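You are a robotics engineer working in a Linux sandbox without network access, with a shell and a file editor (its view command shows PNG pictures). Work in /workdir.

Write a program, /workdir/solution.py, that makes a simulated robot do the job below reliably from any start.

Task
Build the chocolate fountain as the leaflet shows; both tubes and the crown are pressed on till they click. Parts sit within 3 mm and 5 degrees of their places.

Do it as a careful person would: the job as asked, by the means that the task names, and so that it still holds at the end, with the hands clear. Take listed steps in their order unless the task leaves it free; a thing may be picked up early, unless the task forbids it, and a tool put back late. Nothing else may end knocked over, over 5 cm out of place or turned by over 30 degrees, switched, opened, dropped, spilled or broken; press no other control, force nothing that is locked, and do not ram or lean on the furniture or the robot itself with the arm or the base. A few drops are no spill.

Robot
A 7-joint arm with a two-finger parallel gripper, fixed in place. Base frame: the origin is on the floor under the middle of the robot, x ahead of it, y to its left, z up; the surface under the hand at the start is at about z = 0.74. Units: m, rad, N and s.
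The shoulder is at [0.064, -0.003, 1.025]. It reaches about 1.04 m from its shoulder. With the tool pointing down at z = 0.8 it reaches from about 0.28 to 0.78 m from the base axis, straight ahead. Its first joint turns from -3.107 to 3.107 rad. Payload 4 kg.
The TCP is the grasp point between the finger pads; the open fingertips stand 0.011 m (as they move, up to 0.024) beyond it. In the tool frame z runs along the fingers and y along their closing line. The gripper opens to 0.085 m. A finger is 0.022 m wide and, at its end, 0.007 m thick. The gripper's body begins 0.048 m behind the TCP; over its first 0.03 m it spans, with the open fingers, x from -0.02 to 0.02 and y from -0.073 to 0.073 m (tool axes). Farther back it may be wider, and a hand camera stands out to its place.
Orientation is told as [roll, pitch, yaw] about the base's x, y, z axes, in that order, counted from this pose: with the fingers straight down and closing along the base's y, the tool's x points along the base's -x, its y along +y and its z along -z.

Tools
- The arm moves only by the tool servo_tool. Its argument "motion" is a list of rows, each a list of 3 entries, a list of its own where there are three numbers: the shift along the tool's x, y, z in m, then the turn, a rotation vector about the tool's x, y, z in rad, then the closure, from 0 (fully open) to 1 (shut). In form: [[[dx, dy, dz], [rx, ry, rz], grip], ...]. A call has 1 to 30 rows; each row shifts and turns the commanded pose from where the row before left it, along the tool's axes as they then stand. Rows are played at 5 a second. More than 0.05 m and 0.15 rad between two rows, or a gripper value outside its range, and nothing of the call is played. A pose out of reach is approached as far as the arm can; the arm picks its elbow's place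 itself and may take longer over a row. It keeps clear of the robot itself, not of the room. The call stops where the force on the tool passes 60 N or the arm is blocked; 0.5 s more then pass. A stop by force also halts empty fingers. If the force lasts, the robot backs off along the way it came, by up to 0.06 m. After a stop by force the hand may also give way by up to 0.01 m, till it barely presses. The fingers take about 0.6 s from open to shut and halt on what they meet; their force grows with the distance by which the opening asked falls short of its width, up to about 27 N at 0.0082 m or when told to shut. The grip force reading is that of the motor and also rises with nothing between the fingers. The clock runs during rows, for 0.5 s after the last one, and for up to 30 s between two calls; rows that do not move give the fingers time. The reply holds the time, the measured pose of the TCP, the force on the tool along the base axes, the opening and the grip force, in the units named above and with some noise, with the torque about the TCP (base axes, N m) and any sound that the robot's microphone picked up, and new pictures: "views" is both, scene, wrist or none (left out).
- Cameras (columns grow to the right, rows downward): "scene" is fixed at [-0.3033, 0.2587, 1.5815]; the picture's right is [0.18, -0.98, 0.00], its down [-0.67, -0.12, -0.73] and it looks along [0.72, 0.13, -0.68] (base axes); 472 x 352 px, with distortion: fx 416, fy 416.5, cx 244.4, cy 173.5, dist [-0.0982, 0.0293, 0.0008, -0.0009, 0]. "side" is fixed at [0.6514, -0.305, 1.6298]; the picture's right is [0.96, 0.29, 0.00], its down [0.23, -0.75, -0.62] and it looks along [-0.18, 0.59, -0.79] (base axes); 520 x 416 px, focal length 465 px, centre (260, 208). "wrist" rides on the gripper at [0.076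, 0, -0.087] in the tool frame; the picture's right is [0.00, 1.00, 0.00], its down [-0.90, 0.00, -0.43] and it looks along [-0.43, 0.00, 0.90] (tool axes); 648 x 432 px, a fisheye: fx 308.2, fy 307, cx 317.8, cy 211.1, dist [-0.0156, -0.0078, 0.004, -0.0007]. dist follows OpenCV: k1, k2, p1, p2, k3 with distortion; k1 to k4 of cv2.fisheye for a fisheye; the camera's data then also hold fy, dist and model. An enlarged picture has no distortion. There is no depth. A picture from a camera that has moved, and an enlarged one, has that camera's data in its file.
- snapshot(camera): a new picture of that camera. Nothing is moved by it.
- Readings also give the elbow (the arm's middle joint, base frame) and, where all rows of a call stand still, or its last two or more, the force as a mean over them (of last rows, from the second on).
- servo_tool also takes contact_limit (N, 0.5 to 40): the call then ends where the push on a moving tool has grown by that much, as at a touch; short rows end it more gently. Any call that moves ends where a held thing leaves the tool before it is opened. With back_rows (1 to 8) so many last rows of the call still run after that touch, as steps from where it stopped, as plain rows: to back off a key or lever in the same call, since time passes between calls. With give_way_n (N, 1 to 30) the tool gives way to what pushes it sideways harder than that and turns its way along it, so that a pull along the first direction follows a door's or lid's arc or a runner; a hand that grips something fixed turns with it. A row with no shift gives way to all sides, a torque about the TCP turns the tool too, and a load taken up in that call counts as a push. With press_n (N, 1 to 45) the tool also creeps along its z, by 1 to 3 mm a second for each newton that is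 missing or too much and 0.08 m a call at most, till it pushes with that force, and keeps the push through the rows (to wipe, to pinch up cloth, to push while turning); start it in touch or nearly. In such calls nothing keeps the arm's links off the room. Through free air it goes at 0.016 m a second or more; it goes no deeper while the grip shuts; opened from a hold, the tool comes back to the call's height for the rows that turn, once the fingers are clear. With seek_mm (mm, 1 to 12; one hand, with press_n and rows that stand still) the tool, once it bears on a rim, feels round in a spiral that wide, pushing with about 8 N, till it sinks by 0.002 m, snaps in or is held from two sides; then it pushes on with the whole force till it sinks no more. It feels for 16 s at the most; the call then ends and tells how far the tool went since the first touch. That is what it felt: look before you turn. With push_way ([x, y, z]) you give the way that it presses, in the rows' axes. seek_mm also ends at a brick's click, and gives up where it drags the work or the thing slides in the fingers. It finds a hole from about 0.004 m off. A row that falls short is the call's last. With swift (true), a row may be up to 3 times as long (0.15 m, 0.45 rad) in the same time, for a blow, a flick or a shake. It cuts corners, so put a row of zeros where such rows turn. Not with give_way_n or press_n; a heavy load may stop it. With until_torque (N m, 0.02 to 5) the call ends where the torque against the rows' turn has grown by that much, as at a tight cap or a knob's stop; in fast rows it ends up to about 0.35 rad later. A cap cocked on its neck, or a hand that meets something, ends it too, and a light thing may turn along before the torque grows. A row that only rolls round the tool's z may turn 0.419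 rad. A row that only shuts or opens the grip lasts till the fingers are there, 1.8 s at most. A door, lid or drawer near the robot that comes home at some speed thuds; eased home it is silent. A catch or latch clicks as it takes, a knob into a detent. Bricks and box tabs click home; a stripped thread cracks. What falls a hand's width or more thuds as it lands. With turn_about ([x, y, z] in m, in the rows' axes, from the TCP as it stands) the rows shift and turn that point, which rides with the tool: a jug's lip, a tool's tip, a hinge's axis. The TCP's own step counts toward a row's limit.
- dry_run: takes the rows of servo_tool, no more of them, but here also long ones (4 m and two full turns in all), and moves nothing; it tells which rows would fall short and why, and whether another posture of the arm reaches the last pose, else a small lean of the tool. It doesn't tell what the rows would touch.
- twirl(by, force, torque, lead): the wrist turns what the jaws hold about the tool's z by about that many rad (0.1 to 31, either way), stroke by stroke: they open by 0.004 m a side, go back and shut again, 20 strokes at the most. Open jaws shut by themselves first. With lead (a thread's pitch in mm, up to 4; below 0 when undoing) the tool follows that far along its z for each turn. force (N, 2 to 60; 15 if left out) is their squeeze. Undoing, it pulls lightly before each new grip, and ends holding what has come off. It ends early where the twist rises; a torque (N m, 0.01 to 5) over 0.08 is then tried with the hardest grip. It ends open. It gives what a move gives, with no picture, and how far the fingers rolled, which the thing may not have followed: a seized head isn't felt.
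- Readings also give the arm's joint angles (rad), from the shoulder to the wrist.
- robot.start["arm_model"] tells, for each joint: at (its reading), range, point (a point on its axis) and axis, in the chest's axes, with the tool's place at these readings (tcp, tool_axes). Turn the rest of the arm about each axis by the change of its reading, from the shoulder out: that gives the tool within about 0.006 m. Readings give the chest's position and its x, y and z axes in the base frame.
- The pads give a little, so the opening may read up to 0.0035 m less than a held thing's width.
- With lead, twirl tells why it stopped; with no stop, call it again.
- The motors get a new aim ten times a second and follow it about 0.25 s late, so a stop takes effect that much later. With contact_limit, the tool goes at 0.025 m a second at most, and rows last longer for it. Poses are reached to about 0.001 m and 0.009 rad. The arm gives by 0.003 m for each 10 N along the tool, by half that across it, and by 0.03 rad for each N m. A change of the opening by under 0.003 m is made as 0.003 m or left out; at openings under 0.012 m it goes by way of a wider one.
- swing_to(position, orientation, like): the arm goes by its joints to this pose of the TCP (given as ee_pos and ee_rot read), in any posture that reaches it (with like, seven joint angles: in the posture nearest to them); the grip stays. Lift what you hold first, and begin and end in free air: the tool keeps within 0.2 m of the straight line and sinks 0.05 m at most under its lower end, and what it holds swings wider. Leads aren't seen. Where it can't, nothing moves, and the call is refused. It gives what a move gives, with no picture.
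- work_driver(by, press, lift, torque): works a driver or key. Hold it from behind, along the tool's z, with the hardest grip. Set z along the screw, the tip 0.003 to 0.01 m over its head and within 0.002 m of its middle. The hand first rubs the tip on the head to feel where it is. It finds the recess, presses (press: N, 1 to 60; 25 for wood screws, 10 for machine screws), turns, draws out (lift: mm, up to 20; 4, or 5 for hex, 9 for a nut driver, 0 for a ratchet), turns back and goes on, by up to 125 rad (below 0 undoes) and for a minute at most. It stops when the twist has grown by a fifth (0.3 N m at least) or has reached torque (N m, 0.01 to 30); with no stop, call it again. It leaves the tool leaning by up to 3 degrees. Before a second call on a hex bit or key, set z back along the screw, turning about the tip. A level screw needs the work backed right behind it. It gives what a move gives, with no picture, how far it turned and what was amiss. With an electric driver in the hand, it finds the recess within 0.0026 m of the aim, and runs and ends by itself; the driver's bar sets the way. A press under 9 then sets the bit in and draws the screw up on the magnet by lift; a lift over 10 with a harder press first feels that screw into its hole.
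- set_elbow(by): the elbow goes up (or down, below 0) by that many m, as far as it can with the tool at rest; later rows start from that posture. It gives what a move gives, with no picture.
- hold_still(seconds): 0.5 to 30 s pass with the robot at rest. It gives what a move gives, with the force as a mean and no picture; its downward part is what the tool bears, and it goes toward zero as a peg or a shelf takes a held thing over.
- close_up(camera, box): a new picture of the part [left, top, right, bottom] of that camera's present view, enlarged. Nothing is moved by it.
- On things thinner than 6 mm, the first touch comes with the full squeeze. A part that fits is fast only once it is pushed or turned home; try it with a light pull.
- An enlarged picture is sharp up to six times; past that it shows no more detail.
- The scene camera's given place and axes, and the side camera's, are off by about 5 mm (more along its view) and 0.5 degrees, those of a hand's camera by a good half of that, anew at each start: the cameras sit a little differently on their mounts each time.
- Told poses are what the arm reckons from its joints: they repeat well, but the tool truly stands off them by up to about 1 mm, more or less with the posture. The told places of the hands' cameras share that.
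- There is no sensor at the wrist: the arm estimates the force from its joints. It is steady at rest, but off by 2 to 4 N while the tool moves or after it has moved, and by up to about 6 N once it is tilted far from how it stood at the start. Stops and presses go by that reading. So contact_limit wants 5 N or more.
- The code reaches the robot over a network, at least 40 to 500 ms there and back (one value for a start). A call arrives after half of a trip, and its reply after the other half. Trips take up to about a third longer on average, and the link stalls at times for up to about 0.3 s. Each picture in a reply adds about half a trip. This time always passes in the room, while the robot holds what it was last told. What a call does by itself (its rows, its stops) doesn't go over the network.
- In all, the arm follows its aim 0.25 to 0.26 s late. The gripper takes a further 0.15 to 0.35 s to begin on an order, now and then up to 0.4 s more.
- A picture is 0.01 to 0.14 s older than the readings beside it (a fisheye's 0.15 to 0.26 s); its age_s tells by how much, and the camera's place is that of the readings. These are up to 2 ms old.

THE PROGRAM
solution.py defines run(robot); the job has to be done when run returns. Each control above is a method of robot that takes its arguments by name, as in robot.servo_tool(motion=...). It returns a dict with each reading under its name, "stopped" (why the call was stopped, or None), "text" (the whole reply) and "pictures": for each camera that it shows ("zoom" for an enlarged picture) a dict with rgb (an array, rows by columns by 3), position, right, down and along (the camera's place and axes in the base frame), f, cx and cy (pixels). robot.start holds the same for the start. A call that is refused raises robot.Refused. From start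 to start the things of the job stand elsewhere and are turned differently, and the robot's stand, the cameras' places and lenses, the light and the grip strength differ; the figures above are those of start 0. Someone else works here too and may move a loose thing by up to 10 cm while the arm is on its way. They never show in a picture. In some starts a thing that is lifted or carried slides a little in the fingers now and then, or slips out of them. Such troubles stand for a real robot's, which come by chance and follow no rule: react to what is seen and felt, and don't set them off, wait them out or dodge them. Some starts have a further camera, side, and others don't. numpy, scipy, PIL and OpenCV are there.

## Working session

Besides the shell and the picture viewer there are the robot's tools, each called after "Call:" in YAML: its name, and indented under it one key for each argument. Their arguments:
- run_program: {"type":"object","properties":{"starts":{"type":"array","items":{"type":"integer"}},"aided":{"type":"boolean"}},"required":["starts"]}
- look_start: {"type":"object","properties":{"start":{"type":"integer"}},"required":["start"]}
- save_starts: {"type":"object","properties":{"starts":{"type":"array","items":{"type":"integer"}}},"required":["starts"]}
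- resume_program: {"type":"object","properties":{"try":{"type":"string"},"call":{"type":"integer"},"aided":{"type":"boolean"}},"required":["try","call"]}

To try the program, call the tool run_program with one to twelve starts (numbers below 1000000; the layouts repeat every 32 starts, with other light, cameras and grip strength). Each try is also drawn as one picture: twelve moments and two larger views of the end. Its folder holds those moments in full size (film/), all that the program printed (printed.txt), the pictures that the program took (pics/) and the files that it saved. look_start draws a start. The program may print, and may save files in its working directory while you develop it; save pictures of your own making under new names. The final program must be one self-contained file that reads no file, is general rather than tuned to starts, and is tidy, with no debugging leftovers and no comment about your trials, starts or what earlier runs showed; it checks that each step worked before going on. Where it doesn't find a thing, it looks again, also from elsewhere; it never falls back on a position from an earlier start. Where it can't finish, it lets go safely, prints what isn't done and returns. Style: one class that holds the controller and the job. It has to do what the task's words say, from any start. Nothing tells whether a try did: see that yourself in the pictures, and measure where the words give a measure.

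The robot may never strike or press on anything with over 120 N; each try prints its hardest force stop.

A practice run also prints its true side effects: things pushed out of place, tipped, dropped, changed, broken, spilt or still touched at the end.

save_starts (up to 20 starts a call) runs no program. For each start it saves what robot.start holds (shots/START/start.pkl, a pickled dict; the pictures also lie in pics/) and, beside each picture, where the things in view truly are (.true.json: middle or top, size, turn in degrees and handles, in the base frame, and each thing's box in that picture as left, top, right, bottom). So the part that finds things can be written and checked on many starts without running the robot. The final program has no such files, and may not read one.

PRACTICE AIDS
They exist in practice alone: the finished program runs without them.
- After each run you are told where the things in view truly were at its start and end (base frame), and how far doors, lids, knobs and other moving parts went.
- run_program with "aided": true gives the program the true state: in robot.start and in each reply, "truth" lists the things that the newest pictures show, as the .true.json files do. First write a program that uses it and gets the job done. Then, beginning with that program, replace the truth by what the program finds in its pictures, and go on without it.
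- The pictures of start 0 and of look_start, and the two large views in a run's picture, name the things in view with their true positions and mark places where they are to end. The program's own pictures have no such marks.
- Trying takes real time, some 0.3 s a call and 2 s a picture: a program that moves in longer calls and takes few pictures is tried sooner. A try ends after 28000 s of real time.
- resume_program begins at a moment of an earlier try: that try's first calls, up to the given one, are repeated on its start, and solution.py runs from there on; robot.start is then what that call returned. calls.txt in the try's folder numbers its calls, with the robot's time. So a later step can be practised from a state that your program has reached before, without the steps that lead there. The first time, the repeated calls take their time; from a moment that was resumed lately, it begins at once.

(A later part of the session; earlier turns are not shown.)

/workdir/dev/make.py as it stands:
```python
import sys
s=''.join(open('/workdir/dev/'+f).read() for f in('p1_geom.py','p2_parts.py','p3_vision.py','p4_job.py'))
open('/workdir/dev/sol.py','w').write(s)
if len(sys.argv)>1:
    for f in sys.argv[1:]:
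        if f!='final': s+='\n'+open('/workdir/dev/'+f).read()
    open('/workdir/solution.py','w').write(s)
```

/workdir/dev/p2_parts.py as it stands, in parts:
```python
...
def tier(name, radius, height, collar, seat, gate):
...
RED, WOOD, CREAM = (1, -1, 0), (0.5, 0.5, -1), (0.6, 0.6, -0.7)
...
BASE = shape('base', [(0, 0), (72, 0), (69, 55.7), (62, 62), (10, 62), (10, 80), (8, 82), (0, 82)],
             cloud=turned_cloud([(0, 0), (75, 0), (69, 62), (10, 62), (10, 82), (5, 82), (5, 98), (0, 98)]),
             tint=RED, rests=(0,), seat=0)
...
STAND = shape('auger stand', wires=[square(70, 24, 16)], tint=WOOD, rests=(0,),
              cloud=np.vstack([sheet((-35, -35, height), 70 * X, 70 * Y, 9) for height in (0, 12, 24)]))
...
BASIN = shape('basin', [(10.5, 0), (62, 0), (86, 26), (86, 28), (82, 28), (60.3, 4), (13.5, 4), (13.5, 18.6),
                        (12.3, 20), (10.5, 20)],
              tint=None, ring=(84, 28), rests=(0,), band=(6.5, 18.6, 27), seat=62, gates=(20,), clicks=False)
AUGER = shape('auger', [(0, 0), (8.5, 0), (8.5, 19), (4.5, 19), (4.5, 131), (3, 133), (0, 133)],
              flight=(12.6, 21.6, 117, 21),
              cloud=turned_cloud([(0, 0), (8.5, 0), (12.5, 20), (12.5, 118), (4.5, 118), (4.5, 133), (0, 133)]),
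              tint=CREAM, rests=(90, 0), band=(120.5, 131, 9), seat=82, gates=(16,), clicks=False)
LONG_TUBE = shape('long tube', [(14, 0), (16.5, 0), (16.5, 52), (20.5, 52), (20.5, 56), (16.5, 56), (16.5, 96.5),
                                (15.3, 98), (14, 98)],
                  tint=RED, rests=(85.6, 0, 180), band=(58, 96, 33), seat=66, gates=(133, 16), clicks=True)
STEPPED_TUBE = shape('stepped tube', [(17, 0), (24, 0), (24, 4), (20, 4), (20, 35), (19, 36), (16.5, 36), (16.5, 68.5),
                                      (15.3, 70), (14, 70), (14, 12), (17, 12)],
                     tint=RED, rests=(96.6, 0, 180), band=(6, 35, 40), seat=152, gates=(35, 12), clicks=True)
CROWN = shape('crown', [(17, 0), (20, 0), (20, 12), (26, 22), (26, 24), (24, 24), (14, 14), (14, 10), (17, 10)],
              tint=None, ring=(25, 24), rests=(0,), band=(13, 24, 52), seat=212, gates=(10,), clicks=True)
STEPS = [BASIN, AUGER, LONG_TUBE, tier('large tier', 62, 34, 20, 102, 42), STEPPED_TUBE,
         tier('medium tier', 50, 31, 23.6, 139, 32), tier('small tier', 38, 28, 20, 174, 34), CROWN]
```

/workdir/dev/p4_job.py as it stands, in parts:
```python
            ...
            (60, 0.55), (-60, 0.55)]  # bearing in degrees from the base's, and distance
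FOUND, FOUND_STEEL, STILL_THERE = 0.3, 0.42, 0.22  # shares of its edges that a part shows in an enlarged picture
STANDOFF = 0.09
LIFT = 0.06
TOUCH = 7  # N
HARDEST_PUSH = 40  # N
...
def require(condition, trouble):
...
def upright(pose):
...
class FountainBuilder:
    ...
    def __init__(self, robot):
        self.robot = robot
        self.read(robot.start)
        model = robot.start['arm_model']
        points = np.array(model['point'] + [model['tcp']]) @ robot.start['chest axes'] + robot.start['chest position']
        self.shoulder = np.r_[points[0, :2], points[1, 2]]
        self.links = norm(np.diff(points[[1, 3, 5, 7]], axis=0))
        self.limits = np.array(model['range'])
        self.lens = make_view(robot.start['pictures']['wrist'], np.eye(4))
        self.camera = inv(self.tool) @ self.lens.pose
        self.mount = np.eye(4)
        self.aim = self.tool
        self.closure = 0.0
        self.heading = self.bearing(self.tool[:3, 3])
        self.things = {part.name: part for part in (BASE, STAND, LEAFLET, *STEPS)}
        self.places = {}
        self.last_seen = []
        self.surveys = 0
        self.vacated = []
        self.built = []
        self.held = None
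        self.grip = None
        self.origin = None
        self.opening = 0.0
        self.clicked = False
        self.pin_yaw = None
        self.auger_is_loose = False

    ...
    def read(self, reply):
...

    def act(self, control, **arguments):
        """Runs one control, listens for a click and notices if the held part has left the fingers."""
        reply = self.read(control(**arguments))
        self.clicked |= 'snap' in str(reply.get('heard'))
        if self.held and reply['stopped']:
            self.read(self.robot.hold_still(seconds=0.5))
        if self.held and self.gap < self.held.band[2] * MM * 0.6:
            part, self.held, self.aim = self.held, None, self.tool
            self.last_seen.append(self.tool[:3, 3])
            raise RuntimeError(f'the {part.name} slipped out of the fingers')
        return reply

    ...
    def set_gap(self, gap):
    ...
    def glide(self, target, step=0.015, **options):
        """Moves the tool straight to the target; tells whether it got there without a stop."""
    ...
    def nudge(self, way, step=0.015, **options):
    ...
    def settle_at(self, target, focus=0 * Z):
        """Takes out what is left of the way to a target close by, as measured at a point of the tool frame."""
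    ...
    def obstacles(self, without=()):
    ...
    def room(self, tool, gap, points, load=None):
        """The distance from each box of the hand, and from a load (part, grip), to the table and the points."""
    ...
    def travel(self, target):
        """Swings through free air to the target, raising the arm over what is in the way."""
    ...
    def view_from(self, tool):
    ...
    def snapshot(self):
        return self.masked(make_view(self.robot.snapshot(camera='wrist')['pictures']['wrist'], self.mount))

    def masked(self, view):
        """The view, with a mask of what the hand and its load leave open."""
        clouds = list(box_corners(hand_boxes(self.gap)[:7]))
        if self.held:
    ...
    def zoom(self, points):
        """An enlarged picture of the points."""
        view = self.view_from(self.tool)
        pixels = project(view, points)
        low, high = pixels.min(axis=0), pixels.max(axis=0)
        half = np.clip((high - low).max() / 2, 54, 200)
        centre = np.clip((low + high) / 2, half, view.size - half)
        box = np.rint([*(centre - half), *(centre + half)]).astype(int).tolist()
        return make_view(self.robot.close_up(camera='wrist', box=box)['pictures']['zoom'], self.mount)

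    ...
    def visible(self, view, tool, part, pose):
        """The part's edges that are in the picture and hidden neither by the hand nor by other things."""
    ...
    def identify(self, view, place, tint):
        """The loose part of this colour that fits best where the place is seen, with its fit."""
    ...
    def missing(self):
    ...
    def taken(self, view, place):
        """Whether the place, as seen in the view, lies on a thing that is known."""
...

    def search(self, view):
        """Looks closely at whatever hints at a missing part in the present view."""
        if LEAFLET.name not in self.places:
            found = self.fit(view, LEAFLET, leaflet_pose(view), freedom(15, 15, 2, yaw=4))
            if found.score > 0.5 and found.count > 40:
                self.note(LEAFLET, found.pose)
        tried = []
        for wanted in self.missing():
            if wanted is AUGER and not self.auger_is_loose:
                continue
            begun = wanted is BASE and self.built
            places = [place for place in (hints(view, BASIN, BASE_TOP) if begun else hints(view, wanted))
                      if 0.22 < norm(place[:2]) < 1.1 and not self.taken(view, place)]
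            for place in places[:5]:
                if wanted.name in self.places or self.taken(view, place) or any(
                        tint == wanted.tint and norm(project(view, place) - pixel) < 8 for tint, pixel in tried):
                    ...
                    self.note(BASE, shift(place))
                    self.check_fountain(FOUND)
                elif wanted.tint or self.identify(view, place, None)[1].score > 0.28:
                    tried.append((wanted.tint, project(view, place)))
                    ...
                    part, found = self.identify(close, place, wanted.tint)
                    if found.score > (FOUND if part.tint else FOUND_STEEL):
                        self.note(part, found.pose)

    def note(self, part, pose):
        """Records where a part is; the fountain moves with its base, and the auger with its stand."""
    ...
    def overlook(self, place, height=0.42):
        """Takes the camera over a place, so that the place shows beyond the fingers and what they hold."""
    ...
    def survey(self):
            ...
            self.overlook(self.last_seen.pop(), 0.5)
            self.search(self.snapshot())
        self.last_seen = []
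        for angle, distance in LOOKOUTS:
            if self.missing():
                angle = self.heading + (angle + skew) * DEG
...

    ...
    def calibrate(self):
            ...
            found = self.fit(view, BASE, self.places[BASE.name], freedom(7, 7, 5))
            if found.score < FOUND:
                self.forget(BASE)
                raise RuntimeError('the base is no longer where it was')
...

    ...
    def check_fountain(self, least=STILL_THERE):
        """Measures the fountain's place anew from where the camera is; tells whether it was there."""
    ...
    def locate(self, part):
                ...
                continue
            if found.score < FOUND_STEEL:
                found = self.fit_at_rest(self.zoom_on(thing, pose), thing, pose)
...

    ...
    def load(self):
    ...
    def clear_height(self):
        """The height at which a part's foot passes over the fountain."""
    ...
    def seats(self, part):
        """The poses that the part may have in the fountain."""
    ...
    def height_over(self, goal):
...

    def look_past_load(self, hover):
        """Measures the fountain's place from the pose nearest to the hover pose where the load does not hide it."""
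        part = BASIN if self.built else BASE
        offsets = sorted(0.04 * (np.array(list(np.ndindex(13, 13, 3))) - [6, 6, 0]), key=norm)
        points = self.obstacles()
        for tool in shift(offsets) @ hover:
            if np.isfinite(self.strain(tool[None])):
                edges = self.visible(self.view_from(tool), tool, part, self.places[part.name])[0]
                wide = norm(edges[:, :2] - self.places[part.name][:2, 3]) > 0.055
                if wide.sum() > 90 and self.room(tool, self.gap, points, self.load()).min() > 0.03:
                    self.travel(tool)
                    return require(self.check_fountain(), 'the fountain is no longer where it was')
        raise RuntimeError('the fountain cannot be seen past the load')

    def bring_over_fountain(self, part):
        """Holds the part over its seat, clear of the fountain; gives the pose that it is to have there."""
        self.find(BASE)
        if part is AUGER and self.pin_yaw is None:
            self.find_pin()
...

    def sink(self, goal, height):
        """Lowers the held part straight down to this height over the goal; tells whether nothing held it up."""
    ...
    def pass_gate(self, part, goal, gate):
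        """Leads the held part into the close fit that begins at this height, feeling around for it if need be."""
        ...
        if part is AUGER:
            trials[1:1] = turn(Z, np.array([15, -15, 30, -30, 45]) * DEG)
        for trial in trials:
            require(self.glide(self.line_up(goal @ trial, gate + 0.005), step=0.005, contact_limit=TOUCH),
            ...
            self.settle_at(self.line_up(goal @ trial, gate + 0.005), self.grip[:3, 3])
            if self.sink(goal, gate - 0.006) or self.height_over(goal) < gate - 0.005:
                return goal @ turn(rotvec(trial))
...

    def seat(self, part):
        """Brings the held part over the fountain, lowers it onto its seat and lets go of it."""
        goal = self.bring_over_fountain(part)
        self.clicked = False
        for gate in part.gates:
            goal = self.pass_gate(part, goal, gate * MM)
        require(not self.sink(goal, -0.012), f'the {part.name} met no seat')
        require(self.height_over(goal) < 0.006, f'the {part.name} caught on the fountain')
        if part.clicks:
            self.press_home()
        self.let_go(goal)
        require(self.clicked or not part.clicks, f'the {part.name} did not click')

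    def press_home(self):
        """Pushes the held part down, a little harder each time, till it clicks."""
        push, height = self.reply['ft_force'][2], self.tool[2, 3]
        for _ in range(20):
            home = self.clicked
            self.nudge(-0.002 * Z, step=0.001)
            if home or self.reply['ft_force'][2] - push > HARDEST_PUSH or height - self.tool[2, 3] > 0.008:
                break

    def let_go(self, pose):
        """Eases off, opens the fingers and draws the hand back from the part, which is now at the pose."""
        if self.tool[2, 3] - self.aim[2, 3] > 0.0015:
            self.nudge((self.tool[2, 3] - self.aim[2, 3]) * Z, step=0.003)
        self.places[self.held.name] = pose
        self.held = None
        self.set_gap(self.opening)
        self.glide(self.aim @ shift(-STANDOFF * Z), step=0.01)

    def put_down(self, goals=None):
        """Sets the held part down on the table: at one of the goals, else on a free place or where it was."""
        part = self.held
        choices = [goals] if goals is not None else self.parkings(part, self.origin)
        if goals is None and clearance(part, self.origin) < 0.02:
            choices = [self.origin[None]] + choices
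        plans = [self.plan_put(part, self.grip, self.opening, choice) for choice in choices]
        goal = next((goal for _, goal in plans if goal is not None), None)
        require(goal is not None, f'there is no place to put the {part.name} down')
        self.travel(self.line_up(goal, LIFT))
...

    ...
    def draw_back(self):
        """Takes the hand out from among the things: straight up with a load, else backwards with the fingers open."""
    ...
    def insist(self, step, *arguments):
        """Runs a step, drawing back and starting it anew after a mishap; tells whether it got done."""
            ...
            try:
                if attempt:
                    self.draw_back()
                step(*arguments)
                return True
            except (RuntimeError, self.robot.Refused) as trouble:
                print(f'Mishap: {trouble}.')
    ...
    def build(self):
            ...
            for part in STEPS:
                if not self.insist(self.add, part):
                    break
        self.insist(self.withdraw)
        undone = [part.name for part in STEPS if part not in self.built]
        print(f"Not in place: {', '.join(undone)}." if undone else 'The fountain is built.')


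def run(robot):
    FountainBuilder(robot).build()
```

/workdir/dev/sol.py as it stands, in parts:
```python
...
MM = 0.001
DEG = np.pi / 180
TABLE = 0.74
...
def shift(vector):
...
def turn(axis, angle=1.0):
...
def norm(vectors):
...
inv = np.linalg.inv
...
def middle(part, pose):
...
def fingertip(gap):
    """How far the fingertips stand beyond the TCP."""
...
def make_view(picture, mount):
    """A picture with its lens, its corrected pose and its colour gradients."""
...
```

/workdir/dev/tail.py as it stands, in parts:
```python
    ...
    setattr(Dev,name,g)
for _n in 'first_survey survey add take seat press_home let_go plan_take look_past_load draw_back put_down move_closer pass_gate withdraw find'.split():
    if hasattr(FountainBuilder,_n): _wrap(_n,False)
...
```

```bash
cd /workdir && cp dev/p4_job.py dev/p4_v2.py && python - <<'EOF'
import re
p='/workdir/dev/p4_job.py'; s=open(p).read()
def rep(a,b):
    global s
    assert s.count(a)==1,(s.count(a),a)
    s=s.replace(a,b)
rep("""FOUND, FOUND_STEEL, STILL_THERE = 0.3, 0.42, 0.22  # shares of its edges that a part shows in an enlarged picture
""","""FOUND = {RED: 0.35, CREAM: 0.35, WOOD: 0.5, None: 0.42}  # the share of its edges by which a part is known, by tint
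STILL_THERE = 0.22  # the share that is enough where the part is expected
""")
rep("""        self.surveys = 0
""","""        self.surveys = 0
        self.strictness = 1.0
""")
rep("""        self.clicked = False
        self.pin_yaw = None
""","""        self.snaps = 0
        self.pops = 0
        self.pin_yaw = None
""")
rep('''    def act(self, control, **arguments):
        """Runs one control, listens for a click and notices if the held part has left the fingers."""
        reply = self.read(control(**arguments))
        self.clicked |= 'snap' in str(reply.get('heard'))
        if self.held and reply['stopped']:
            self.read(self.robot.hold_still(seconds=0.5))
''','''    def listen(self, reply):
        """Counts the joints that click home and those that come loose again."""
        self.snaps += str(reply.get('heard')).count('snap')
        self.pops += str(reply.get('heard')).count('pop')
        return reply

    def act(self, control, **arguments):
        """Runs one control and notices if the held part has left the fingers."""
        reply = self.read(self.listen(control(**arguments)))
        if self.held and reply['stopped']:
            self.read(self.listen(self.robot.hold_still(seconds=0.5)))
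''')
rep("""        return self.masked(make_view(self.robot.snapshot(camera='wrist')['pictures']['wrist'], self.mount))

    def masked(self, view):
        \"\"\"The view, with a mask of what the hand and its load leave open.\"\"\"
""","""        \"\"\"The hand camera's view, with a mask of what the hand and its load leave open.\"\"\"
        view = make_view(self.listen(self.robot.snapshot(camera='wrist'))['pictures']['wrist'], self.mount)
""")
rep("make_view(self.robot.close_up(camera='wrist', box=box)['pictures']","make_view(self.listen(self.robot.close_up(camera='wrist', box=box))['pictures']")
rep("""                      if 0.22 < norm(place[:2]) < 1.1 and not self.taken(view, place)]
""","""                      if self.is_near(place) and not self.taken(view, place)]
""")
rep("""                    self.check_fountain(FOUND)
""","""                    self.check_fountain(FOUND[RED] * self.strictness)
""")
rep("""                    if found.score > (FOUND if part.tint else FOUND_STEEL):
                        self.note(part, found.pose)
""","""                    if part is AUGER and upright(found.pose):
                        stand = self.identify(close, middle(STAND, found.pose), WOOD)[1]
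                        if stand.score > FOUND[WOOD] * self.strictness:
                            part, found, self.auger_is_loose = STAND, stand, False
                    if found.score > FOUND[part.tint] * self.strictness:
                        self.note(part, found.pose)
""")
rep('''    def search(self, view):
''','''    def is_near(self, place):
        """Whether a place is within the arm's reach and near enough to the base to hold one of its parts."""
        base = self.places.get(BASE.name, shift(place))
        return 0.22 < norm(place[:2]) < 1.1 and norm(place[:2] - base[:2, 3]) < 0.75

    def search(self, view):
''')
rep("""                self.search(self.snapshot())

    def find(self""","""                self.search(self.snapshot())
        self.strictness = max(0.9 * self.strictness, 0.7) if self.missing() else 1.0

    def find(self""")
rep("            if found.score < FOUND:\n","            if found.score < STILL_THERE:\n")
rep("found.score < FOUND_STEEL:","found.score < FOUND[thing.tint]:")
a=s.index("    def look_past_load"); b=s.index("    def bring_over_fountain")
s=s[:a]+'''    def look_past_load(self, hover):
        """Measures the fountain's place from as near to the hover pose as the load does not hide it."""
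        part = BASIN if self.built else BASE
        place = self.places[part.name]
        offsets = sorted(0.04 * (np.array(list(np.ndindex(11, 11, 3))) - [5, 5, 0]), key=norm)
        points = self.obstacles()
        for tool in shift(offsets) @ hover:
            if np.isfinite(self.strain(tool[None])):
                edges = self.visible(self.view_from(tool), tool, part, place)[0]
                if ((norm(edges[:, :2] - place[:2, 3]) > 0.055).sum() > 90
                        and self.room(tool, self.gap, points, self.load()).min() > 0.03):
                    self.travel(tool)
                    break
        else:
            self.overlook(place[:3, 3])
        require(self.check_fountain(), 'the fountain is no longer where it was')

'''+s[b:]
rep("""            trials[1:1] = turn(Z, np.array([15, -15, 30, -30, 45]) * DEG)
""","""            trials[1:1] = turn(Z, np.array([10, -10, 20, -20, 30, -30, 40, -40]) * DEG)
        depth = 0.01 if part is AUGER else 0.006
""")
rep("self.sink(goal, gate - 0.006) or self.height_over(goal) < gate - 0.005:","self.sink(goal, gate - depth) or self.height_over(goal) < gate - depth + MM:")
a=s.index("    def seat(self, part)"); b=s.index("    def put_down")
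s=s[:a]+'''    def seat(self, part):
        """Brings the held part over the fountain, lowers it onto its seat and lets go of it."""
        goal = self.bring_over_fountain(part)
        snaps = self.snaps
        for gate in part.gates:
            goal = self.pass_gate(part, goal, gate * MM)
        require(not self.sink(goal, -0.012), f'the {part.name} met no seat')
        require(self.height_over(goal) < 0.006, f'the {part.name} caught on the fountain')
        if part.clicks:
            self.press_home(part, HARDEST_PUSH)
            self.grip = inv(self.tool) @ goal
            require(self.snaps > snaps or part is CROWN, f'the {part.name} did not click')
        self.let_go(goal)

    def loose_joints(self, *more):
        """How many of the joints of what is built, and of these further parts, are not fast."""
        return sum(part.clicks for part in (*self.built, *more)) - self.snaps + self.pops

    def press_home(self, part, hardest):
        """Pushes down, a little harder each time, till all joints have clicked or the fingers slide."""
        push, height = self.reply['ft_force'][2], self.tool[2, 3]
        step = 0.001 if part is CROWN else 0.002
        for _ in range(25):
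            if (self.loose_joints(*{part.name: part for part in [part] if part not in self.built}.values()) <= 0
                    or self.reply['ft_force'][2] - push > hardest or height - self.tool[2, 3] > 0.008):
                break
            self.nudge(-step * Z, step=0.001)

    def ease_off(self):
        if self.tool[2, 3] - self.aim[2, 3] > 0.0015:
            self.nudge((self.tool[2, 3] - self.aim[2, 3]) * Z, step=0.003)

    def let_go(self, pose):
        """Eases off, opens the fingers and draws the hand back from the part, which is now at the pose."""
        self.ease_off()
        self.places[self.held.name] = pose
        self.held = None
        self.set_gap(self.opening)
        self.glide(self.aim @ shift(-STANDOFF * Z), step=0.01)

    def press_on(self, part, gap, height, hardest):
        """Presses on a part of the fountain with the fingertips, which meet it at this height over its foot."""
        self.find(BASE)
        hold = shift((height + fingertip(gap)) * Z) @ turn(X, np.pi)
        above = shift((self.clear_height() - TABLE - part.seat * MM - height) * Z)
        tools = self.seats(part) @ hold
        strain = self.strain(np.stack([tools, above @ tools], axis=1))
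        require(np.isfinite(strain.min()), f'the {part.name} cannot be reached')
        self.travel(above @ tools[strain.argmin()])
        self.opening = gap
        self.set_gap(gap)
        require(self.check_fountain(), 'the fountain is no longer where it was')
        tool = self.seats(part)[strain.argmin()] @ hold
        require(self.glide(shift(0.008 * Z) @ tool, step=0.005, contact_limit=TOUCH), 'the hand met the fountain')
        self.settle_at(shift(0.008 * Z) @ tool)
        require(not self.nudge(-0.022 * Z, step=0.003, contact_limit=TOUCH), f'the fingers missed the {part.name}')
        self.press_home(part, hardest)
        self.ease_off()
        self.nudge((above @ tool - self.aim)[2, 3] * Z, step=0.005)

    def secure(self):
        """Presses again where a click is missing: on the small tier for the tubes, and on the crown's rim."""
        for part, gap, height, hardest in ((SMALL_TIER, 0.062, 0.01, 30), (CROWN, 0.043, 0.024, 16)) * 2:
            if part in self.built and self.loose_joints() > 0:
                self.press_on(part, gap, height, hardest)
        require(self.loose_joints() <= 0, 'a joint has not clicked')

'''+s[b:]
rep("""            if (self.loose_joints(*{part.name: part for part in [part] if part not in self.built}.values()) <= 0
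                    or self.reply['ft_force'][2] - push > hardest or height - self.tool[2, 3] > 0.008):
""","""            if not self.loose_joints() or self.reply['ft_force'][2] - push > hardest or height - self.tool[2, 3] > 0.008:
""")
rep('''    def loose_joints(self, *more):
        """How many of the joints of what is built, and of these further parts, are not fast."""
        return sum(part.clicks for part in (*self.built, *more)) - self.snaps + self.pops
''','''    def loose_joints(self):
        """How many joints of what is built, and of the part in the hand, are not fast."""
        return max(sum(part.clicks for part in (*self.built, self.held) if part) - self.snaps + self.pops, 0)
''')
rep("require(self.loose_joints() <= 0,","require(not self.loose_joints(),")
rep("if part in self.built and self.loose_joints() > 0:","if part in self.built and self.loose_joints():")
rep("""                if attempt:
                    self.draw_back()
""","""                if attempt:
                    self.draw_back()
                if self.held and attempt % 3 == 2:
                    self.put_down()
""")
rep("""                if not self.insist(self.add, part):
                    break
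        self.insist(self.withdraw)
        undone = [part.name for part in STEPS if part not in self.built]
        print(f"Not in place: {', '.join(undone)}." if undone else 'The fountain is built.')
""","""                if not self.insist(self.add, part):
                    break
                if part in (SMALL_TIER, CROWN):
                    self.insist(self.secure)
        self.insist(self.withdraw)
        undone = [f'the {part.name} is not in place' for part in STEPS if part not in self.built]
        undone += ['a joint has not clicked'] * bool(self.loose_joints())
        print(f"Not done: {', '.join(undone)}." if undone else 'The fountain is built.')
""")
open(p,'w').write(s)
p='/workdir/dev/p2_parts.py'; s=open(p).read()
rep("""STEPS = [BASIN, AUGER, LONG_TUBE, tier('large tier', 62, 34, 20, 102, 42), STEPPED_TUBE,
         tier('medium tier', 50, 31, 23.6, 139, 32), tier('small tier', 38, 28, 20, 174, 34), CROWN]""",
"""LARGE_TIER = tier('large tier', 62, 34, 20, 102, 42)
MEDIUM_TIER = tier('medium tier', 50, 31, 23.6, 139, 32)
SMALL_TIER = tier('small tier', 38, 28, 20, 174, 34)
STEPS = [BASIN, AUGER, LONG_TUBE, LARGE_TIER, STEPPED_TUBE, MEDIUM_TIER, SMALL_TIER, CROWN]""")
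open(p,'w').write(s)
p='/workdir/dev/tail.py'; s=open(p).read()
rep("withdraw find'.split()","withdraw find press_on secure'.split()")
open(p,'w').write(s)
EOF
grep -n "clicked\|masked\|FOUND" dev/p4_job.py; python dev/make.py tail.py && python -c "import ast;ast.parse(open('solution.py').read())"; python -m pyflakes dev/sol.py 2>&1 | head
```

```text
11:FOUND = {RED: 0.35, CREAM: 0.35, WOOD: 0.5, None: 0.42}  # the share of its edges by which a part is known, by tint
354:                    self.check_fountain(FOUND[RED] * self.strictness)
361:                        if stand.score > FOUND[WOOD] * self.strictness:
363:                    if found.score > FOUND[part.tint] * self.strictness:
522:            if found.score < FOUND[thing.tint]:
724:        """Pushes down, a little harder each time, till all joints have clicked or the fingers slide."""
769:        require(not self.loose_joints(), 'a joint has not clicked')
877:        undone += ['a joint has not clicked'] * bool(self.loose_joints())
python3.13: No module named pyflakes
```

Call:
run_program:
  starts: [1,2,3,4]
  aided: true

```text
start 1: the program ran to its end; ended at 606 s after 359 calls; force stops 0; side effects: none; picture: runs/023_start1/film.png
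truly, at the start (base frame, m): fountain base middle [0.502, 0.332, 0.789], turned -45.0 degrees; steel basin middle [0.366, 0.498, 0.754], turned -42.0 degrees; white auger middle [0.193, 0.455, 0.814], turned -33.0 degrees; large tier middle [0.705, 0.266, 0.757], turned 127.0 degrees; medium tier middle [0.725, 0.01, 0.756], turned -86.0 degrees; small tier middle [0.629, 0.407, 0.754], turned 130.0 degrees; long tube middle [0.506, 0.165, 0.76], turned -135.0 degrees; stepped tube middle [0.61, 0.143, 0.76], turned 86.0 degrees; steel crown middle [0.281, 0.354, 0.752], turned 180.0 degrees; auger stand middle [0.193, 0.455, 0.752], turned -33.0 degrees
truly, at the end (base frame, m): fountain base middle [0.502, 0.332, 0.789], turned -45.0 degrees; steel basin middle [0.502, 0.332, 0.816], turned -63.0 degrees; white auger middle [0.502, 0.332, 0.888], turned -45.0 degrees; large tier middle [0.502, 0.332, 0.859], turned 1.0 degrees; medium tier middle [0.501, 0.332, 0.895], turned 159.0 degrees; small tier middle [0.501, 0.332, 0.928], turned 124.0 degrees; long tube middle [0.502, 0.332, 0.855], turned 144.0 degrees; stepped tube middle [0.502, 0.332, 0.927], turned 146.0 degrees; steel crown middle [0.502, 0.332, 0.964], turned 154.0 degrees
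The fountain is built.

start 2: the program ran to its end; ended at 520 s after 382 calls; force stops 0; side effects: none; picture: runs/023_start2/film.png
truly, at the start (base frame, m): fountain base middle [0.423, 0.503, 0.789], turned -137.0 degrees; steel basin middle [0.186, 0.596, 0.754], turned -51.0 degrees; white auger middle [0.074, 0.744, 0.814], turned -50.0 degrees; large tier middle [0.555, 0.375, 0.757], turned 72.0 degrees; medium tier middle [0.707, 0.259, 0.756], turned -166.0 degrees; small tier middle [0.432, 0.198, 0.754], turned 33.0 degrees; long tube middle [0.247, 0.415, 0.76], turned 0.0 degrees; stepped tube middle [0.34, 0.335, 0.76], turned 79.0 degrees; steel crown middle [0.121, 0.419, 0.752], turned -134.0 degrees
truly, at the end (base frame, m): fountain base middle [0.423, 0.503, 0.789], turned -137.0 degrees; steel basin middle [0.424, 0.503, 0.816], turned -83.0 degrees; white auger middle [0.423, 0.504, 0.888], turned -48.0 degrees; large tier middle [0.423, 0.503, 0.859], turned 75.0 degrees; medium tier middle [0.424, 0.504, 0.895], turned 17.0 degrees; small tier middle [0.424, 0.504, 0.928], turned 56.0 degrees; long tube middle [0.424, 0.503, 0.855], turned 163.0 degrees; stepped tube middle [0.424, 0.503, 0.927], turned -71.0 degrees; steel crown middle [0.424, 0.503, 0.964], turned -91.0 degrees
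The fountain is built.

start 3: the program ran to its end; ended at 545 s after 383 calls; force stops 0; side effects: none; picture: runs/023_start3/film.png
truly, at the start (base frame, m): fountain base middle [0.551, 0.435, 0.789], turned 44.0 degrees; steel basin middle [0.354, 0.537, 0.754], turned -57.0 degrees; white auger middle [0.113, 0.559, 0.814], turned -7.0 degrees; large tier middle [0.66, 0.306, 0.757], turned -32.0 degrees; medium tier middle [0.744, 0.163, 0.756], turned -4.0 degrees; small tier middle [0.433, 0.314, 0.754], turned -144.0 degrees; long tube middle [0.567, 0.156, 0.76], turned 154.0 degrees; stepped tube middle [0.679, 0.032, 0.76], turned 83.0 degrees; steel crown middle [0.303, 0.297, 0.752], turned 10.0 degrees; auger stand middle [0.113, 0.559, 0.752], turned -7.0 degrees
truly, at the end (base frame, m): fountain base middle [0.551, 0.436, 0.789], turned 44.0 degrees; steel basin middle [0.551, 0.435, 0.816], turned -79.0 degrees; white auger middle [0.551, 0.436, 0.888], turned -39.0 degrees; large tier middle [0.551, 0.435, 0.859], turned -164.0 degrees; medium tier middle [0.551, 0.436, 0.895], turned 162.0 degrees; small tier middle [0.552, 0.435, 0.928], turned 169.0 degrees; long tube middle [0.551, 0.435, 0.855], turned -67.0 degrees; stepped tube middle [0.551, 0.435, 0.927], turned -65.0 degrees; steel crown middle [0.551, 0.435, 0.964], turned -88.0 degrees
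The fountain is built.

start 4: the program ran to its end; ended at 514 s after 383 calls; force stops 0; side effects: none; picture: runs/023_start4/film.png
truly, at the start (base frame, m): fountain base middle [0.408, 0.392, 0.789], turned -36.0 degrees; steel basin middle [0.259, 0.52, 0.754], turned -48.0 degrees; white auger middle [0.047, 0.572, 0.814], turned -32.0 degrees; large tier middle [0.616, 0.323, 0.757], turned -42.0 degrees; medium tier middle [0.783, 0.26, 0.756], turned -43.0 degrees; small tier middle [0.423, 0.172, 0.754], turned -147.0 degrees; long tube middle [0.318, 0.268, 0.76], turned 91.0 degrees; stepped tube middle [0.553, 0.06, 0.76], turned -174.0 degrees; steel crown middle [0.213, 0.364, 0.752], turned -146.0 degrees; auger stand middle [0.047, 0.572, 0.752], turned -32.0 degrees
truly, at the end (base frame, m): fountain base middle [0.408, 0.392, 0.789], turned -36.0 degrees; steel basin middle [0.408, 0.392, 0.816], turned -68.0 degrees; white auger middle [0.407, 0.392, 0.888], turned -35.0 degrees; large tier middle [0.408, 0.392, 0.859], turned -38.0 degrees; medium tier middle [0.408, 0.392, 0.895], turned -159.0 degrees; small tier middle [0.408, 0.392, 0.928], turned -127.0 degrees; long tube middle [0.408, 0.392, 0.855], turned -55.0 degrees; stepped tube middle [0.408, 0.392, 0.927], turned -73.0 degrees; steel crown middle [0.408, 0.392, 0.964], turned -172.0 degrees
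Mishap: the arm was stopped on its way.
Mishap: the arm was stopped on its way.
Mishap: there is no free way for the arm.
The fountain is built.
```

```bash
cd /workdir && for k in 1 2 3 4; do echo "== $k"; grep -n "HEARD\|EXC\|press_on\|REFUSED\|plan lean" runs/023_start$k/log.txt | sed -e 's/  */ /g' | cut -c1-130 | awk '/plan lean/{printf "%s ",$4; next}{print}'; done; grep "pin yaw\|zoom auger \|wide auger " runs/023_start3/log.txt | sed -e 's/  */ /g' | cut -c1-170
```

```text
== 1
-0 5 -85 245: #161 258.4 servo 2x d[ 2. -0. 0.2] r0.0 -> p[489.9, 338.1, 885.2] f[-5.2, -2.8, 18.8] gap 32.5 gf 25 HEARD snap
40 -65 383: #245 416.9 servo 2x d[1.8 0. 0.8] r0.0 -> p[491.7, 339.5, 919.2] f[-3.4, -2.0, 18.9] gap 40.0 gf 25 HEARD snap
45 5 -0 559: #354 598.0 servo cont=7 6x d[-0.1 -0.1 15.8] r0.0 -> p[502.5, 331.7, 987.6] f[0.2, 0.2, -1.3] gap 51.5 gf 25 STOP row 4: HEAR
== 2
22: #19 swing_to REFUSED it found no way there; nothing moved {'position': [0.069, 0.464, 1.132], 'orientation': [0.0, 0.384, -1.5
0 15 50 254: #172 219.2 servo 2x d[-1.5 0. 1.3] r0.0 -> p[412.3, 507.4, 892.5] f[-1.0, -4.5, 20.5] gap 32.8 gf 30 HEARD snap
40 90 403: #267 350.2 servo 2x d[-2. 0. 0.] r0.0 -> p[428.4, 492.1, 912.0] f[1.0, -4.5, 19.1] gap 39.7 gf 30 HEARD snap
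45 0 5 580: #377 513.2 servo cont=7 6x d[-1.4 0. 15.7] r0.0 -> p[423.0, 503.4, 988.3] f[0.3, -0.7, -2.0] gap 51.6 gf 30 STOP row 5: HEARD
== 3
-0 10 65 256: #173 227.3 servo 3x d[-1.8 0. 0.8] r0.0 -> p[557.0, 423.5, 887.4] f[-6.5, -5.7, 17.2] gap 32.8 gf 30 HEARD snap
40 65 408: #271 371.6 servo 3x d[-1.8 -0. 0.8] r0.0 -> p[556.1, 424.3, 918.3] f[-3.7, -3.7, 19.0] gap 40.0 gf 31 HEARD snap
45 10 10 582: #378 538.2 servo cont=7 6x d[-2.7 -0.1 15.9] r0.0 -> p[550.5, 435.5, 987.8] f[-1.7, -1.2, -1.3] gap 50.8 gf 30 STOP row 5: HE
== 4
7: #3 swing_to REFUSED it found no way there; nothing moved {'position': [-0.019, 0.527, 1.131], 'orientation': [0.0, 0.384, -1.42
11: EXC in survey RuntimeError('the arm was stopped on its way')
17: #7 swing_to REFUSED it found no way there; nothing moved {'position': [-0.081, 0.514, 1.131], 'orientation': [0.0, 0.384, -1.3
20: EXC in survey RuntimeError('the arm was stopped on its way')
26: #10 swing_to REFUSED it found no way there; nothing moved {'position': [0.073, 0.533, 1.131], 'orientation': [0.0, 0.384, -1.5
0 5 -75 243: EXC in look_past_load RuntimeError('there is no free way for the arm')
286: #185 235.8 servo 3x d[1.9 0. 0.7] r0.0 -> p[413.3, 380.7, 888.8] f[-1.8, -2.2, 22.5] gap 32.3 gf 30 HEARD snap
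40 -90 435: #280 362.0 servo 2x d[ 2. -0. -0.] r0.0 -> p[411.7, 378.9, 912.3] f[-1.6, -1.4, 20.3] gap 39.7 gf 30 HEARD snap
45 0 0 600: #378 506.9 servo cont=7 6x d[ 0.1 -0.1 16. ] r0.0 -> p[407.6, 391.1, 986.2] f[-0.1, 2.4, -0.3] gap 51.5 gf 30 STOP row 4: HEA
602: #379 508.0 hold_ {'seconds': 0.5} -> p[407.5, 391.0, 986.5] f[-0.5, 2.0, -1.0] gap 51.5 gf 30 HEARD snap
 fit[search] zoom auger stand score 0.84 n 64 at [112.3 561.3 747.6] moved [ 0.1 -0.6 -4.4] tilt 0.0 az 0 yaw 83.3 ERR [-0.7 2.3 -4.4] tilt 0 yaw -7.0 (#11)
 fit[locate] wide auger stand score 0.78 n 64 at [113.5 559.2 751.8] moved [ 1.2 -2.1 -0.2] tilt 0.0 az 0 yaw 83.3 ERR [ 0.5 0.2 -0.2] tilt 0 yaw -7.0 (#46)
 pin yaw 44.352192489322654
 fit[locate] wide auger stand score 0.87 n 64 at [112.9 559.8 751.9] moved [-0.6 0.6 -0.1] tilt 0.0 az 0 yaw 83.2 ERR [-0.1 0.8 -0.1] tilt 0 yaw -7.0 (#89)
 fit[measure] zoom auger stand score 0.94 n 64 at [113.3 558.8 751.2] moved [ 0.4 -0.9 -0.8] tilt 0.0 az 0 yaw 83.3 ERR [ 0.3 -0.2 -0.8] tilt 0 yaw -7.0 (#93)
 fit[measure] zoom auger score 0.65 n 132 at [113.1 558.8 813.9] moved [-0.2 -0.1 0.2] tilt 0.2 az -161 yaw -6.7 ERR [ 0.1 -0.2 -0.1] tilt 0 yaw -7.0 (#93)
 fit[measure] zoom auger stand score 0.85 n 64 at [113.2 558.5 751.5] moved [-0.1 -0.3 -0.5] tilt 0.0 az 0 yaw 83.3 ERR [ 0.2 -0.5 -0.5] tilt 0 yaw -7.0 (#95)
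 fit[measure] zoom auger score 0.64 n 133 at [113.1 558.6 814.2] moved [-0.1 0.1 0.3] tilt 0.2 az -151 yaw -6.7 ERR [ 0.1 -0.4 0.2] tilt 0 yaw -7.0 (#95)
 fit[measure] zoom auger stand score 0.78 n 54 at [111.8 558.9 751.2] moved [-1.4 0.4 -0.8] tilt 0.0 az 0 yaw 83.3 ERR [-1.2 -0.1 -0.8] tilt 0 yaw -7.0 (#102)
 fit[measure] zoom auger score 0.60 n 139 at [111.7 559. 814.2] moved [-0.1 0.1 0.5] tilt 0.2 az -140 yaw -6.7 ERR [-1.3 0. 0.2] tilt 0 yaw -7.0 (#102)
 fit[check_grip] zoom auger score 0.50 n 117 at [112.1 559.5 874.5] moved [-0.6 -8. -0.6] tilt 0.5 az -158 yaw -6.7 ERR [0.1 0.5 0.5] tilt 0 yaw 1.0 (#105)
 fit[check_grip] zoom auger score 0.50 n 115 at [550.5 435.2 944.8] moved [-6.5 -6.2 -0.6] tilt 0.2 az -175 yaw -45.5 ERR [-0.5 0.2 -0.2] tilt 0 yaw -37.0 (#109)
 fit[check_grip] zoom auger score 0.52 n 117 at [550.2 435.6 909.5] moved [ 6.2 5.8 -0.7] tilt 0.1 az -179 yaw -45.5 ERR [-0.8 -0.4 -0.5] tilt 0 yaw -37.0 (#112)
 fit[is_seated] zoom auger score 0.53 n 131 at [550.5 435.3 887.5] moved [-0.4 -0.3 -1. ] tilt 0.2 az 170 yaw -45.6 ERR [-0.5 0.3 -0.5] tilt 0 yaw -39.0 (#121)
 fit[locate] wide auger stand score 0.83 n 26 at [115. 557.2 751.6] moved [ 3.2 -1.7 -0.4] tilt 0.0 az 0 yaw 82.7 ERR [ 2. -1.8 -0.4] tilt 0 yaw -7.0 (#105)
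 fit[locate] wide auger stand score 0.00 n 0 at [111.8 558.9 752. ] moved [0. 0. 0.] tilt 0.0 az 0 yaw 83.3 ERR [-1.2 -0.1 0. ] tilt 0 yaw -7.0 (#105)
 fit[locate] wide auger stand score 0.00 n 0 at [111.8 558.9 752. ] moved [0. 0. 0.] tilt 0.0 az 0 yaw 83.3 ERR [-1.2 -0.1 0. ] tilt 0 yaw -7.0 (#220)
 fit[locate] wide auger stand score 0.00 n 0 at [111.8 558.9 752. ] moved [0. 0. 0.] tilt 0.0 az 0 yaw 83.3 ERR [-1.2 -0.1 0. ] tilt 0 yaw -7.0 (#220)
 fit[locate] wide auger stand score 0.88 n 64 at [114.3 558.3 751.8] moved [ 2.5 -0.6 -0.2] tilt 0.0 az 0 yaw 83.4 ERR [ 1.3 -0.7 -0.2] tilt 0 yaw -7.0 (#220)
 fit[locate] wide auger stand score 0.89 n 64 at [113.5 558.8 751.9] moved [ 1.7 -0.1 -0.1] tilt 0.0 az 0 yaw 83.3 ERR [ 0.5 -0.2 -0.1] tilt 0 yaw -7.0 (#350)
```

```bash
cd /workdir && grep -n -B7 -A6 "EXC" runs/023_start4/log.txt | grep -v "fit\[" | sed -e 's/  */ /g' | cut -c1-330 | head -50
```

```text
4->>find base
5->>>survey 
6- #2 4.0 servo 4x d[0. 0. 0.] r0.0 -> p[-9.4, 459.4, 1099.6] f[0.0, 0.0, 1.2] gap 0.0 gf 24 
7- #3 swing_to REFUSED it found no way there; nothing moved {'position': [-0.019, 0.527, 1.131], 'orientation': [0.0, 0.384, -1.42], 'like': [1.72, 0.248, 0.0, 1.37, -0.001, 1.139, 0.002]} [1.651, 0.37, -0.106, 1.23, 0.038, 1.543, 1.391]
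8- #4 5.4 servo 4x d[ 3.3 14.8 -1.8] r16.8 -> p[-11.9, 474.5, 1101.6] f[1.2, 0.6, 1.2] gap 0.0 gf 24 
9- #5 6.6 servo 4x d[ 7.8 12. -3.3] r16.8 -> p[-13.5, 481.4, 1104.7] f[-0.4, 0.5, 0.7] gap 0.0 gf 24 STOP row 4: 
10- TEXT moment: [-0.12, -0.07, 0.04] | stops so far: 1 | stopped in row 4: the arm was blocked (arm near the robot's body); the commanded pose is now the measured one
11: EXC in survey RuntimeError('the arm was stopped on its way')
12->draw_back 
13->calibrate 
14->>find base
15->>>survey 
16- #6 8.0 servo 4x d[0. 0. 0.] r0.0 -> p[-13.5, 481.4, 1104.5] f[-0.4, 0.5, 0.7] gap 0.0 gf 24 
17- #7 swing_to REFUSED it found no way there; nothing moved {'position': [-0.081, 0.514, 1.131], 'orientation': [0.0, 0.384, -1.302], 'like': [1.838, 0.248, 0.0, 1.37, -0.001, 1.139, 0.002]} [1.66, 0.339, -0.089, 1.264, 0.031, 1.429, 0.984]
18- #8 8.7 servo 3x d[19.2 2.1 -2.7] r13.3 -> p[-13.5, 481.4, 1104.6] f[-0.3, 0.5, 0.7] gap 0.0 gf 24 STOP row 1: 
19- TEXT moment: [-0.12, -0.06, 0.04] | stops so far: 2 | stopped in row 1: the arm was blocked (arm near the robot's body); the commanded pose is now the measured one
20: EXC in survey RuntimeError('the arm was stopped on its way')
21->draw_back 
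22->calibrate 
23->>find base
24->>>survey 
25- #9 10.1 servo 4x d[0. 0. 0.] r0.0 -> p[-13.5, 481.4, 1104.5] f[-0.3, 0.5, 0.7] gap 0.0 gf 23 
26- #10 swing_to REFUSED it found no way there; nothing moved {'position': [0.073, 0.533, 1.131], 'orientation': [0.0, 0.384, -1.594], 'like': [1.546, 0.248, 0.0, 1.37, -0.001, 1.139, 0.002]} [1.66, 0.339, -0.089, 1.264, 0.031, 1.429, 0.984]
--
236- #154 187.9 servo 6x d[ 10.8 -10.4 -58.1] r0.0 -> p[320.5, 235.4, 836.4] f[-0.2, 0.9, 1.1] gap 32.3 gf 29 
237->>>check_grip 
238- grip change [ 0.1 -0.5 -0.1] [-0. -0.2 0.1]
240->>seat long tube
241->>>find base
242->>>look_past_load 
243: EXC in look_past_load RuntimeError('there is no free way for the arm')
244->draw_back 
245- #156 195.2 servo 23x d[ 32.1 -30.9 -172.7] r0.0 -> p[321.5, 235.5, 1014.6] f[-0.5, 0.2, 0.4] gap 32.3 gf 30 
246->add long tube
247->>seat long tube
248->>>find base
249->>>look_past_load 
```

```bash
cd /workdir && python - <<'EOF'
import pickle,numpy as np
np.set_printoptions(suppress=True,precision=2,linewidth=200)
for k in range(0,32):
    s=pickle.load(open(f'shots/{k}/start.pkl','rb'))
    print(k,np.array(s['pictures']['scene']['position']),np.array(s['ee_pos']),np.array(s['joint angles'])[:2],np.array(s['arm_model']['point'][0])+s['chest position'], 'side' in s['pictures'])
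EOF
python dev/mont.py 3 0.9 shots/4/pics/*scene.png shots/2/pics/*scene.png shots/0/pics/*side.png runs/023_start4/film/00*.png runs/023_start4/film/01*.png runs/023_start2/film/00*.png
```

```text
0 [-0.3   0.26  1.58] [0.29 0.36 1.04] [0.97 0.29] [ 0.06 -0.    0.9 ] True
1 [ 0.5  -0.52  1.55] [0.25 0.39 1.07] [1.07 0.29] [0.06 0.   0.9 ] True
2 [-0.54  0.69  1.47] [0.22 0.4  1.03] [1.15 0.32] [0.06 0.   0.9 ] True
3 [ 0.37 -0.54  1.97] [0.19 0.38 1.02] [1.23 0.25] [0.06 0.   0.9 ] True
4 [ 0.65 -0.36  1.54] [-0.01  0.46  1.01] [1.66 0.41] [ 0.06 -0.    0.9 ] True
5 [-0.45  0.41  1.96] [0.46 0.28 1.03] [0.48 0.47] [0.06 0.   0.9 ] True
6 [-0.3   0.88  1.52] [0.45 0.09 1.08] [-0.56  0.42] [0.06 0.   0.9 ] True
7 [-0.46  0.58  2.02] [0.44 0.14 1.06] [-0.41  0.41] [0.06 0.   0.9 ] True
8 [-0.27  0.47  1.66] [0.49 0.04 1.06] [-0.58  0.47] [0.06 0.   0.9 ] True
9 [-0.33  0.43  1.38] [0.28 0.39 1.07] [1.09 0.32] [0.06 0.   0.9 ] True
10 [-0.52  0.59  1.45] [0.41 0.2  1.08] [0.08 0.28] [0.06 0.   0.9 ] True
11 [-0.28  0.88  1.51] [0.46 0.05 1.1 ] [-0.71  0.61] [ 0.06 -0.    0.9 ] True
12 [-0.09  0.57  1.68] [0.46 0.02 1.06] [-0.8   0.76] [0.06 0.   0.9 ] True
13 [-0.63  0.68  1.61] [0.41 0.18 1.02] [-0.04  0.3 ] [ 0.06 -0.    0.9 ] True
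14 [ 0.69 -0.41  1.57] [0.31 0.34 1.05] [0.9  0.28] [0.06 0.   0.9 ] True
15 [-0.08  0.49  1.4 ] [0.34 0.31 1.08] [0.79 0.26] [0.06 0.   0.9 ] True
16 [ 0.67 -0.19  1.73] [0.13 0.44 1.09] [1.38 0.31] [0.06 0.   0.9 ] True
17 [ 0.63 -0.27  1.71] [0.24 0.39 1.03] [1.13 0.31] [0.06 0.   0.9 ] True
18 [ 0.67 -0.35  1.49] [0.19 0.47 1.01] [1.3  0.46] [0.06 0.   0.9 ] True
19 [-0.44  0.72  1.85] [0.42 0.2  1.03] [0.01 0.33] [0.06 0.   0.9 ] True
20 [ 0.38 -0.45  1.43] [0.16 0.34 1.09] [1.28 0.1 ] [ 0.06 -0.    0.9 ] True
21 [-0.28  0.52  1.57] [0.44 0.15 1.06] [-0.36  0.41] [0.06 0.   0.9 ] True
22 [ 0.68 -0.42  1.41] [0.25 0.38 1.01] [1.07 0.33] [ 0.06 -0.    0.9 ] True
23 [-0.44  0.75  2.  ] [0.44 0.12 1.1 ] [-0.48  0.44] [0.06 0.   0.9 ] True
24 [-0.33  0.34  1.58] [0.43 0.21 1.08] [0.1  0.33] [ 0.06 -0.    0.9 ] True
25 [ 0.62 -0.34  1.94] [0.   0.38 1.09] [1.71 0.16] [ 0.06 -0.    0.9 ] True
26 [-0.19  0.62  1.7 ] [0.43 0.17 1.09] [0.04 0.26] [0.06 0.   0.9 ] True
27 [-0.92  0.6   2.09] [0.25 0.39 1.01] [1.1  0.33] [0.06 0.   0.9 ] True
28 [-0.34  0.63  1.5 ] [0.41 0.31 1.11] [0.7  0.37] [0.06 0.   0.9 ] True
29 [ 0.69 -0.28  1.71] [0.45 0.31 1.06] [0.62 0.45] [0.06 0.   0.9 ] True
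30 [-0.32  0.82  1.46] [0.36 0.28 1.09] [0.66 0.25] [0.06 0.   0.9 ] True
31 [-0.05  0.76  1.48] [0.37 0.33 1.05] [0.8  0.35] [0.06 0.   0.9 ] True
```

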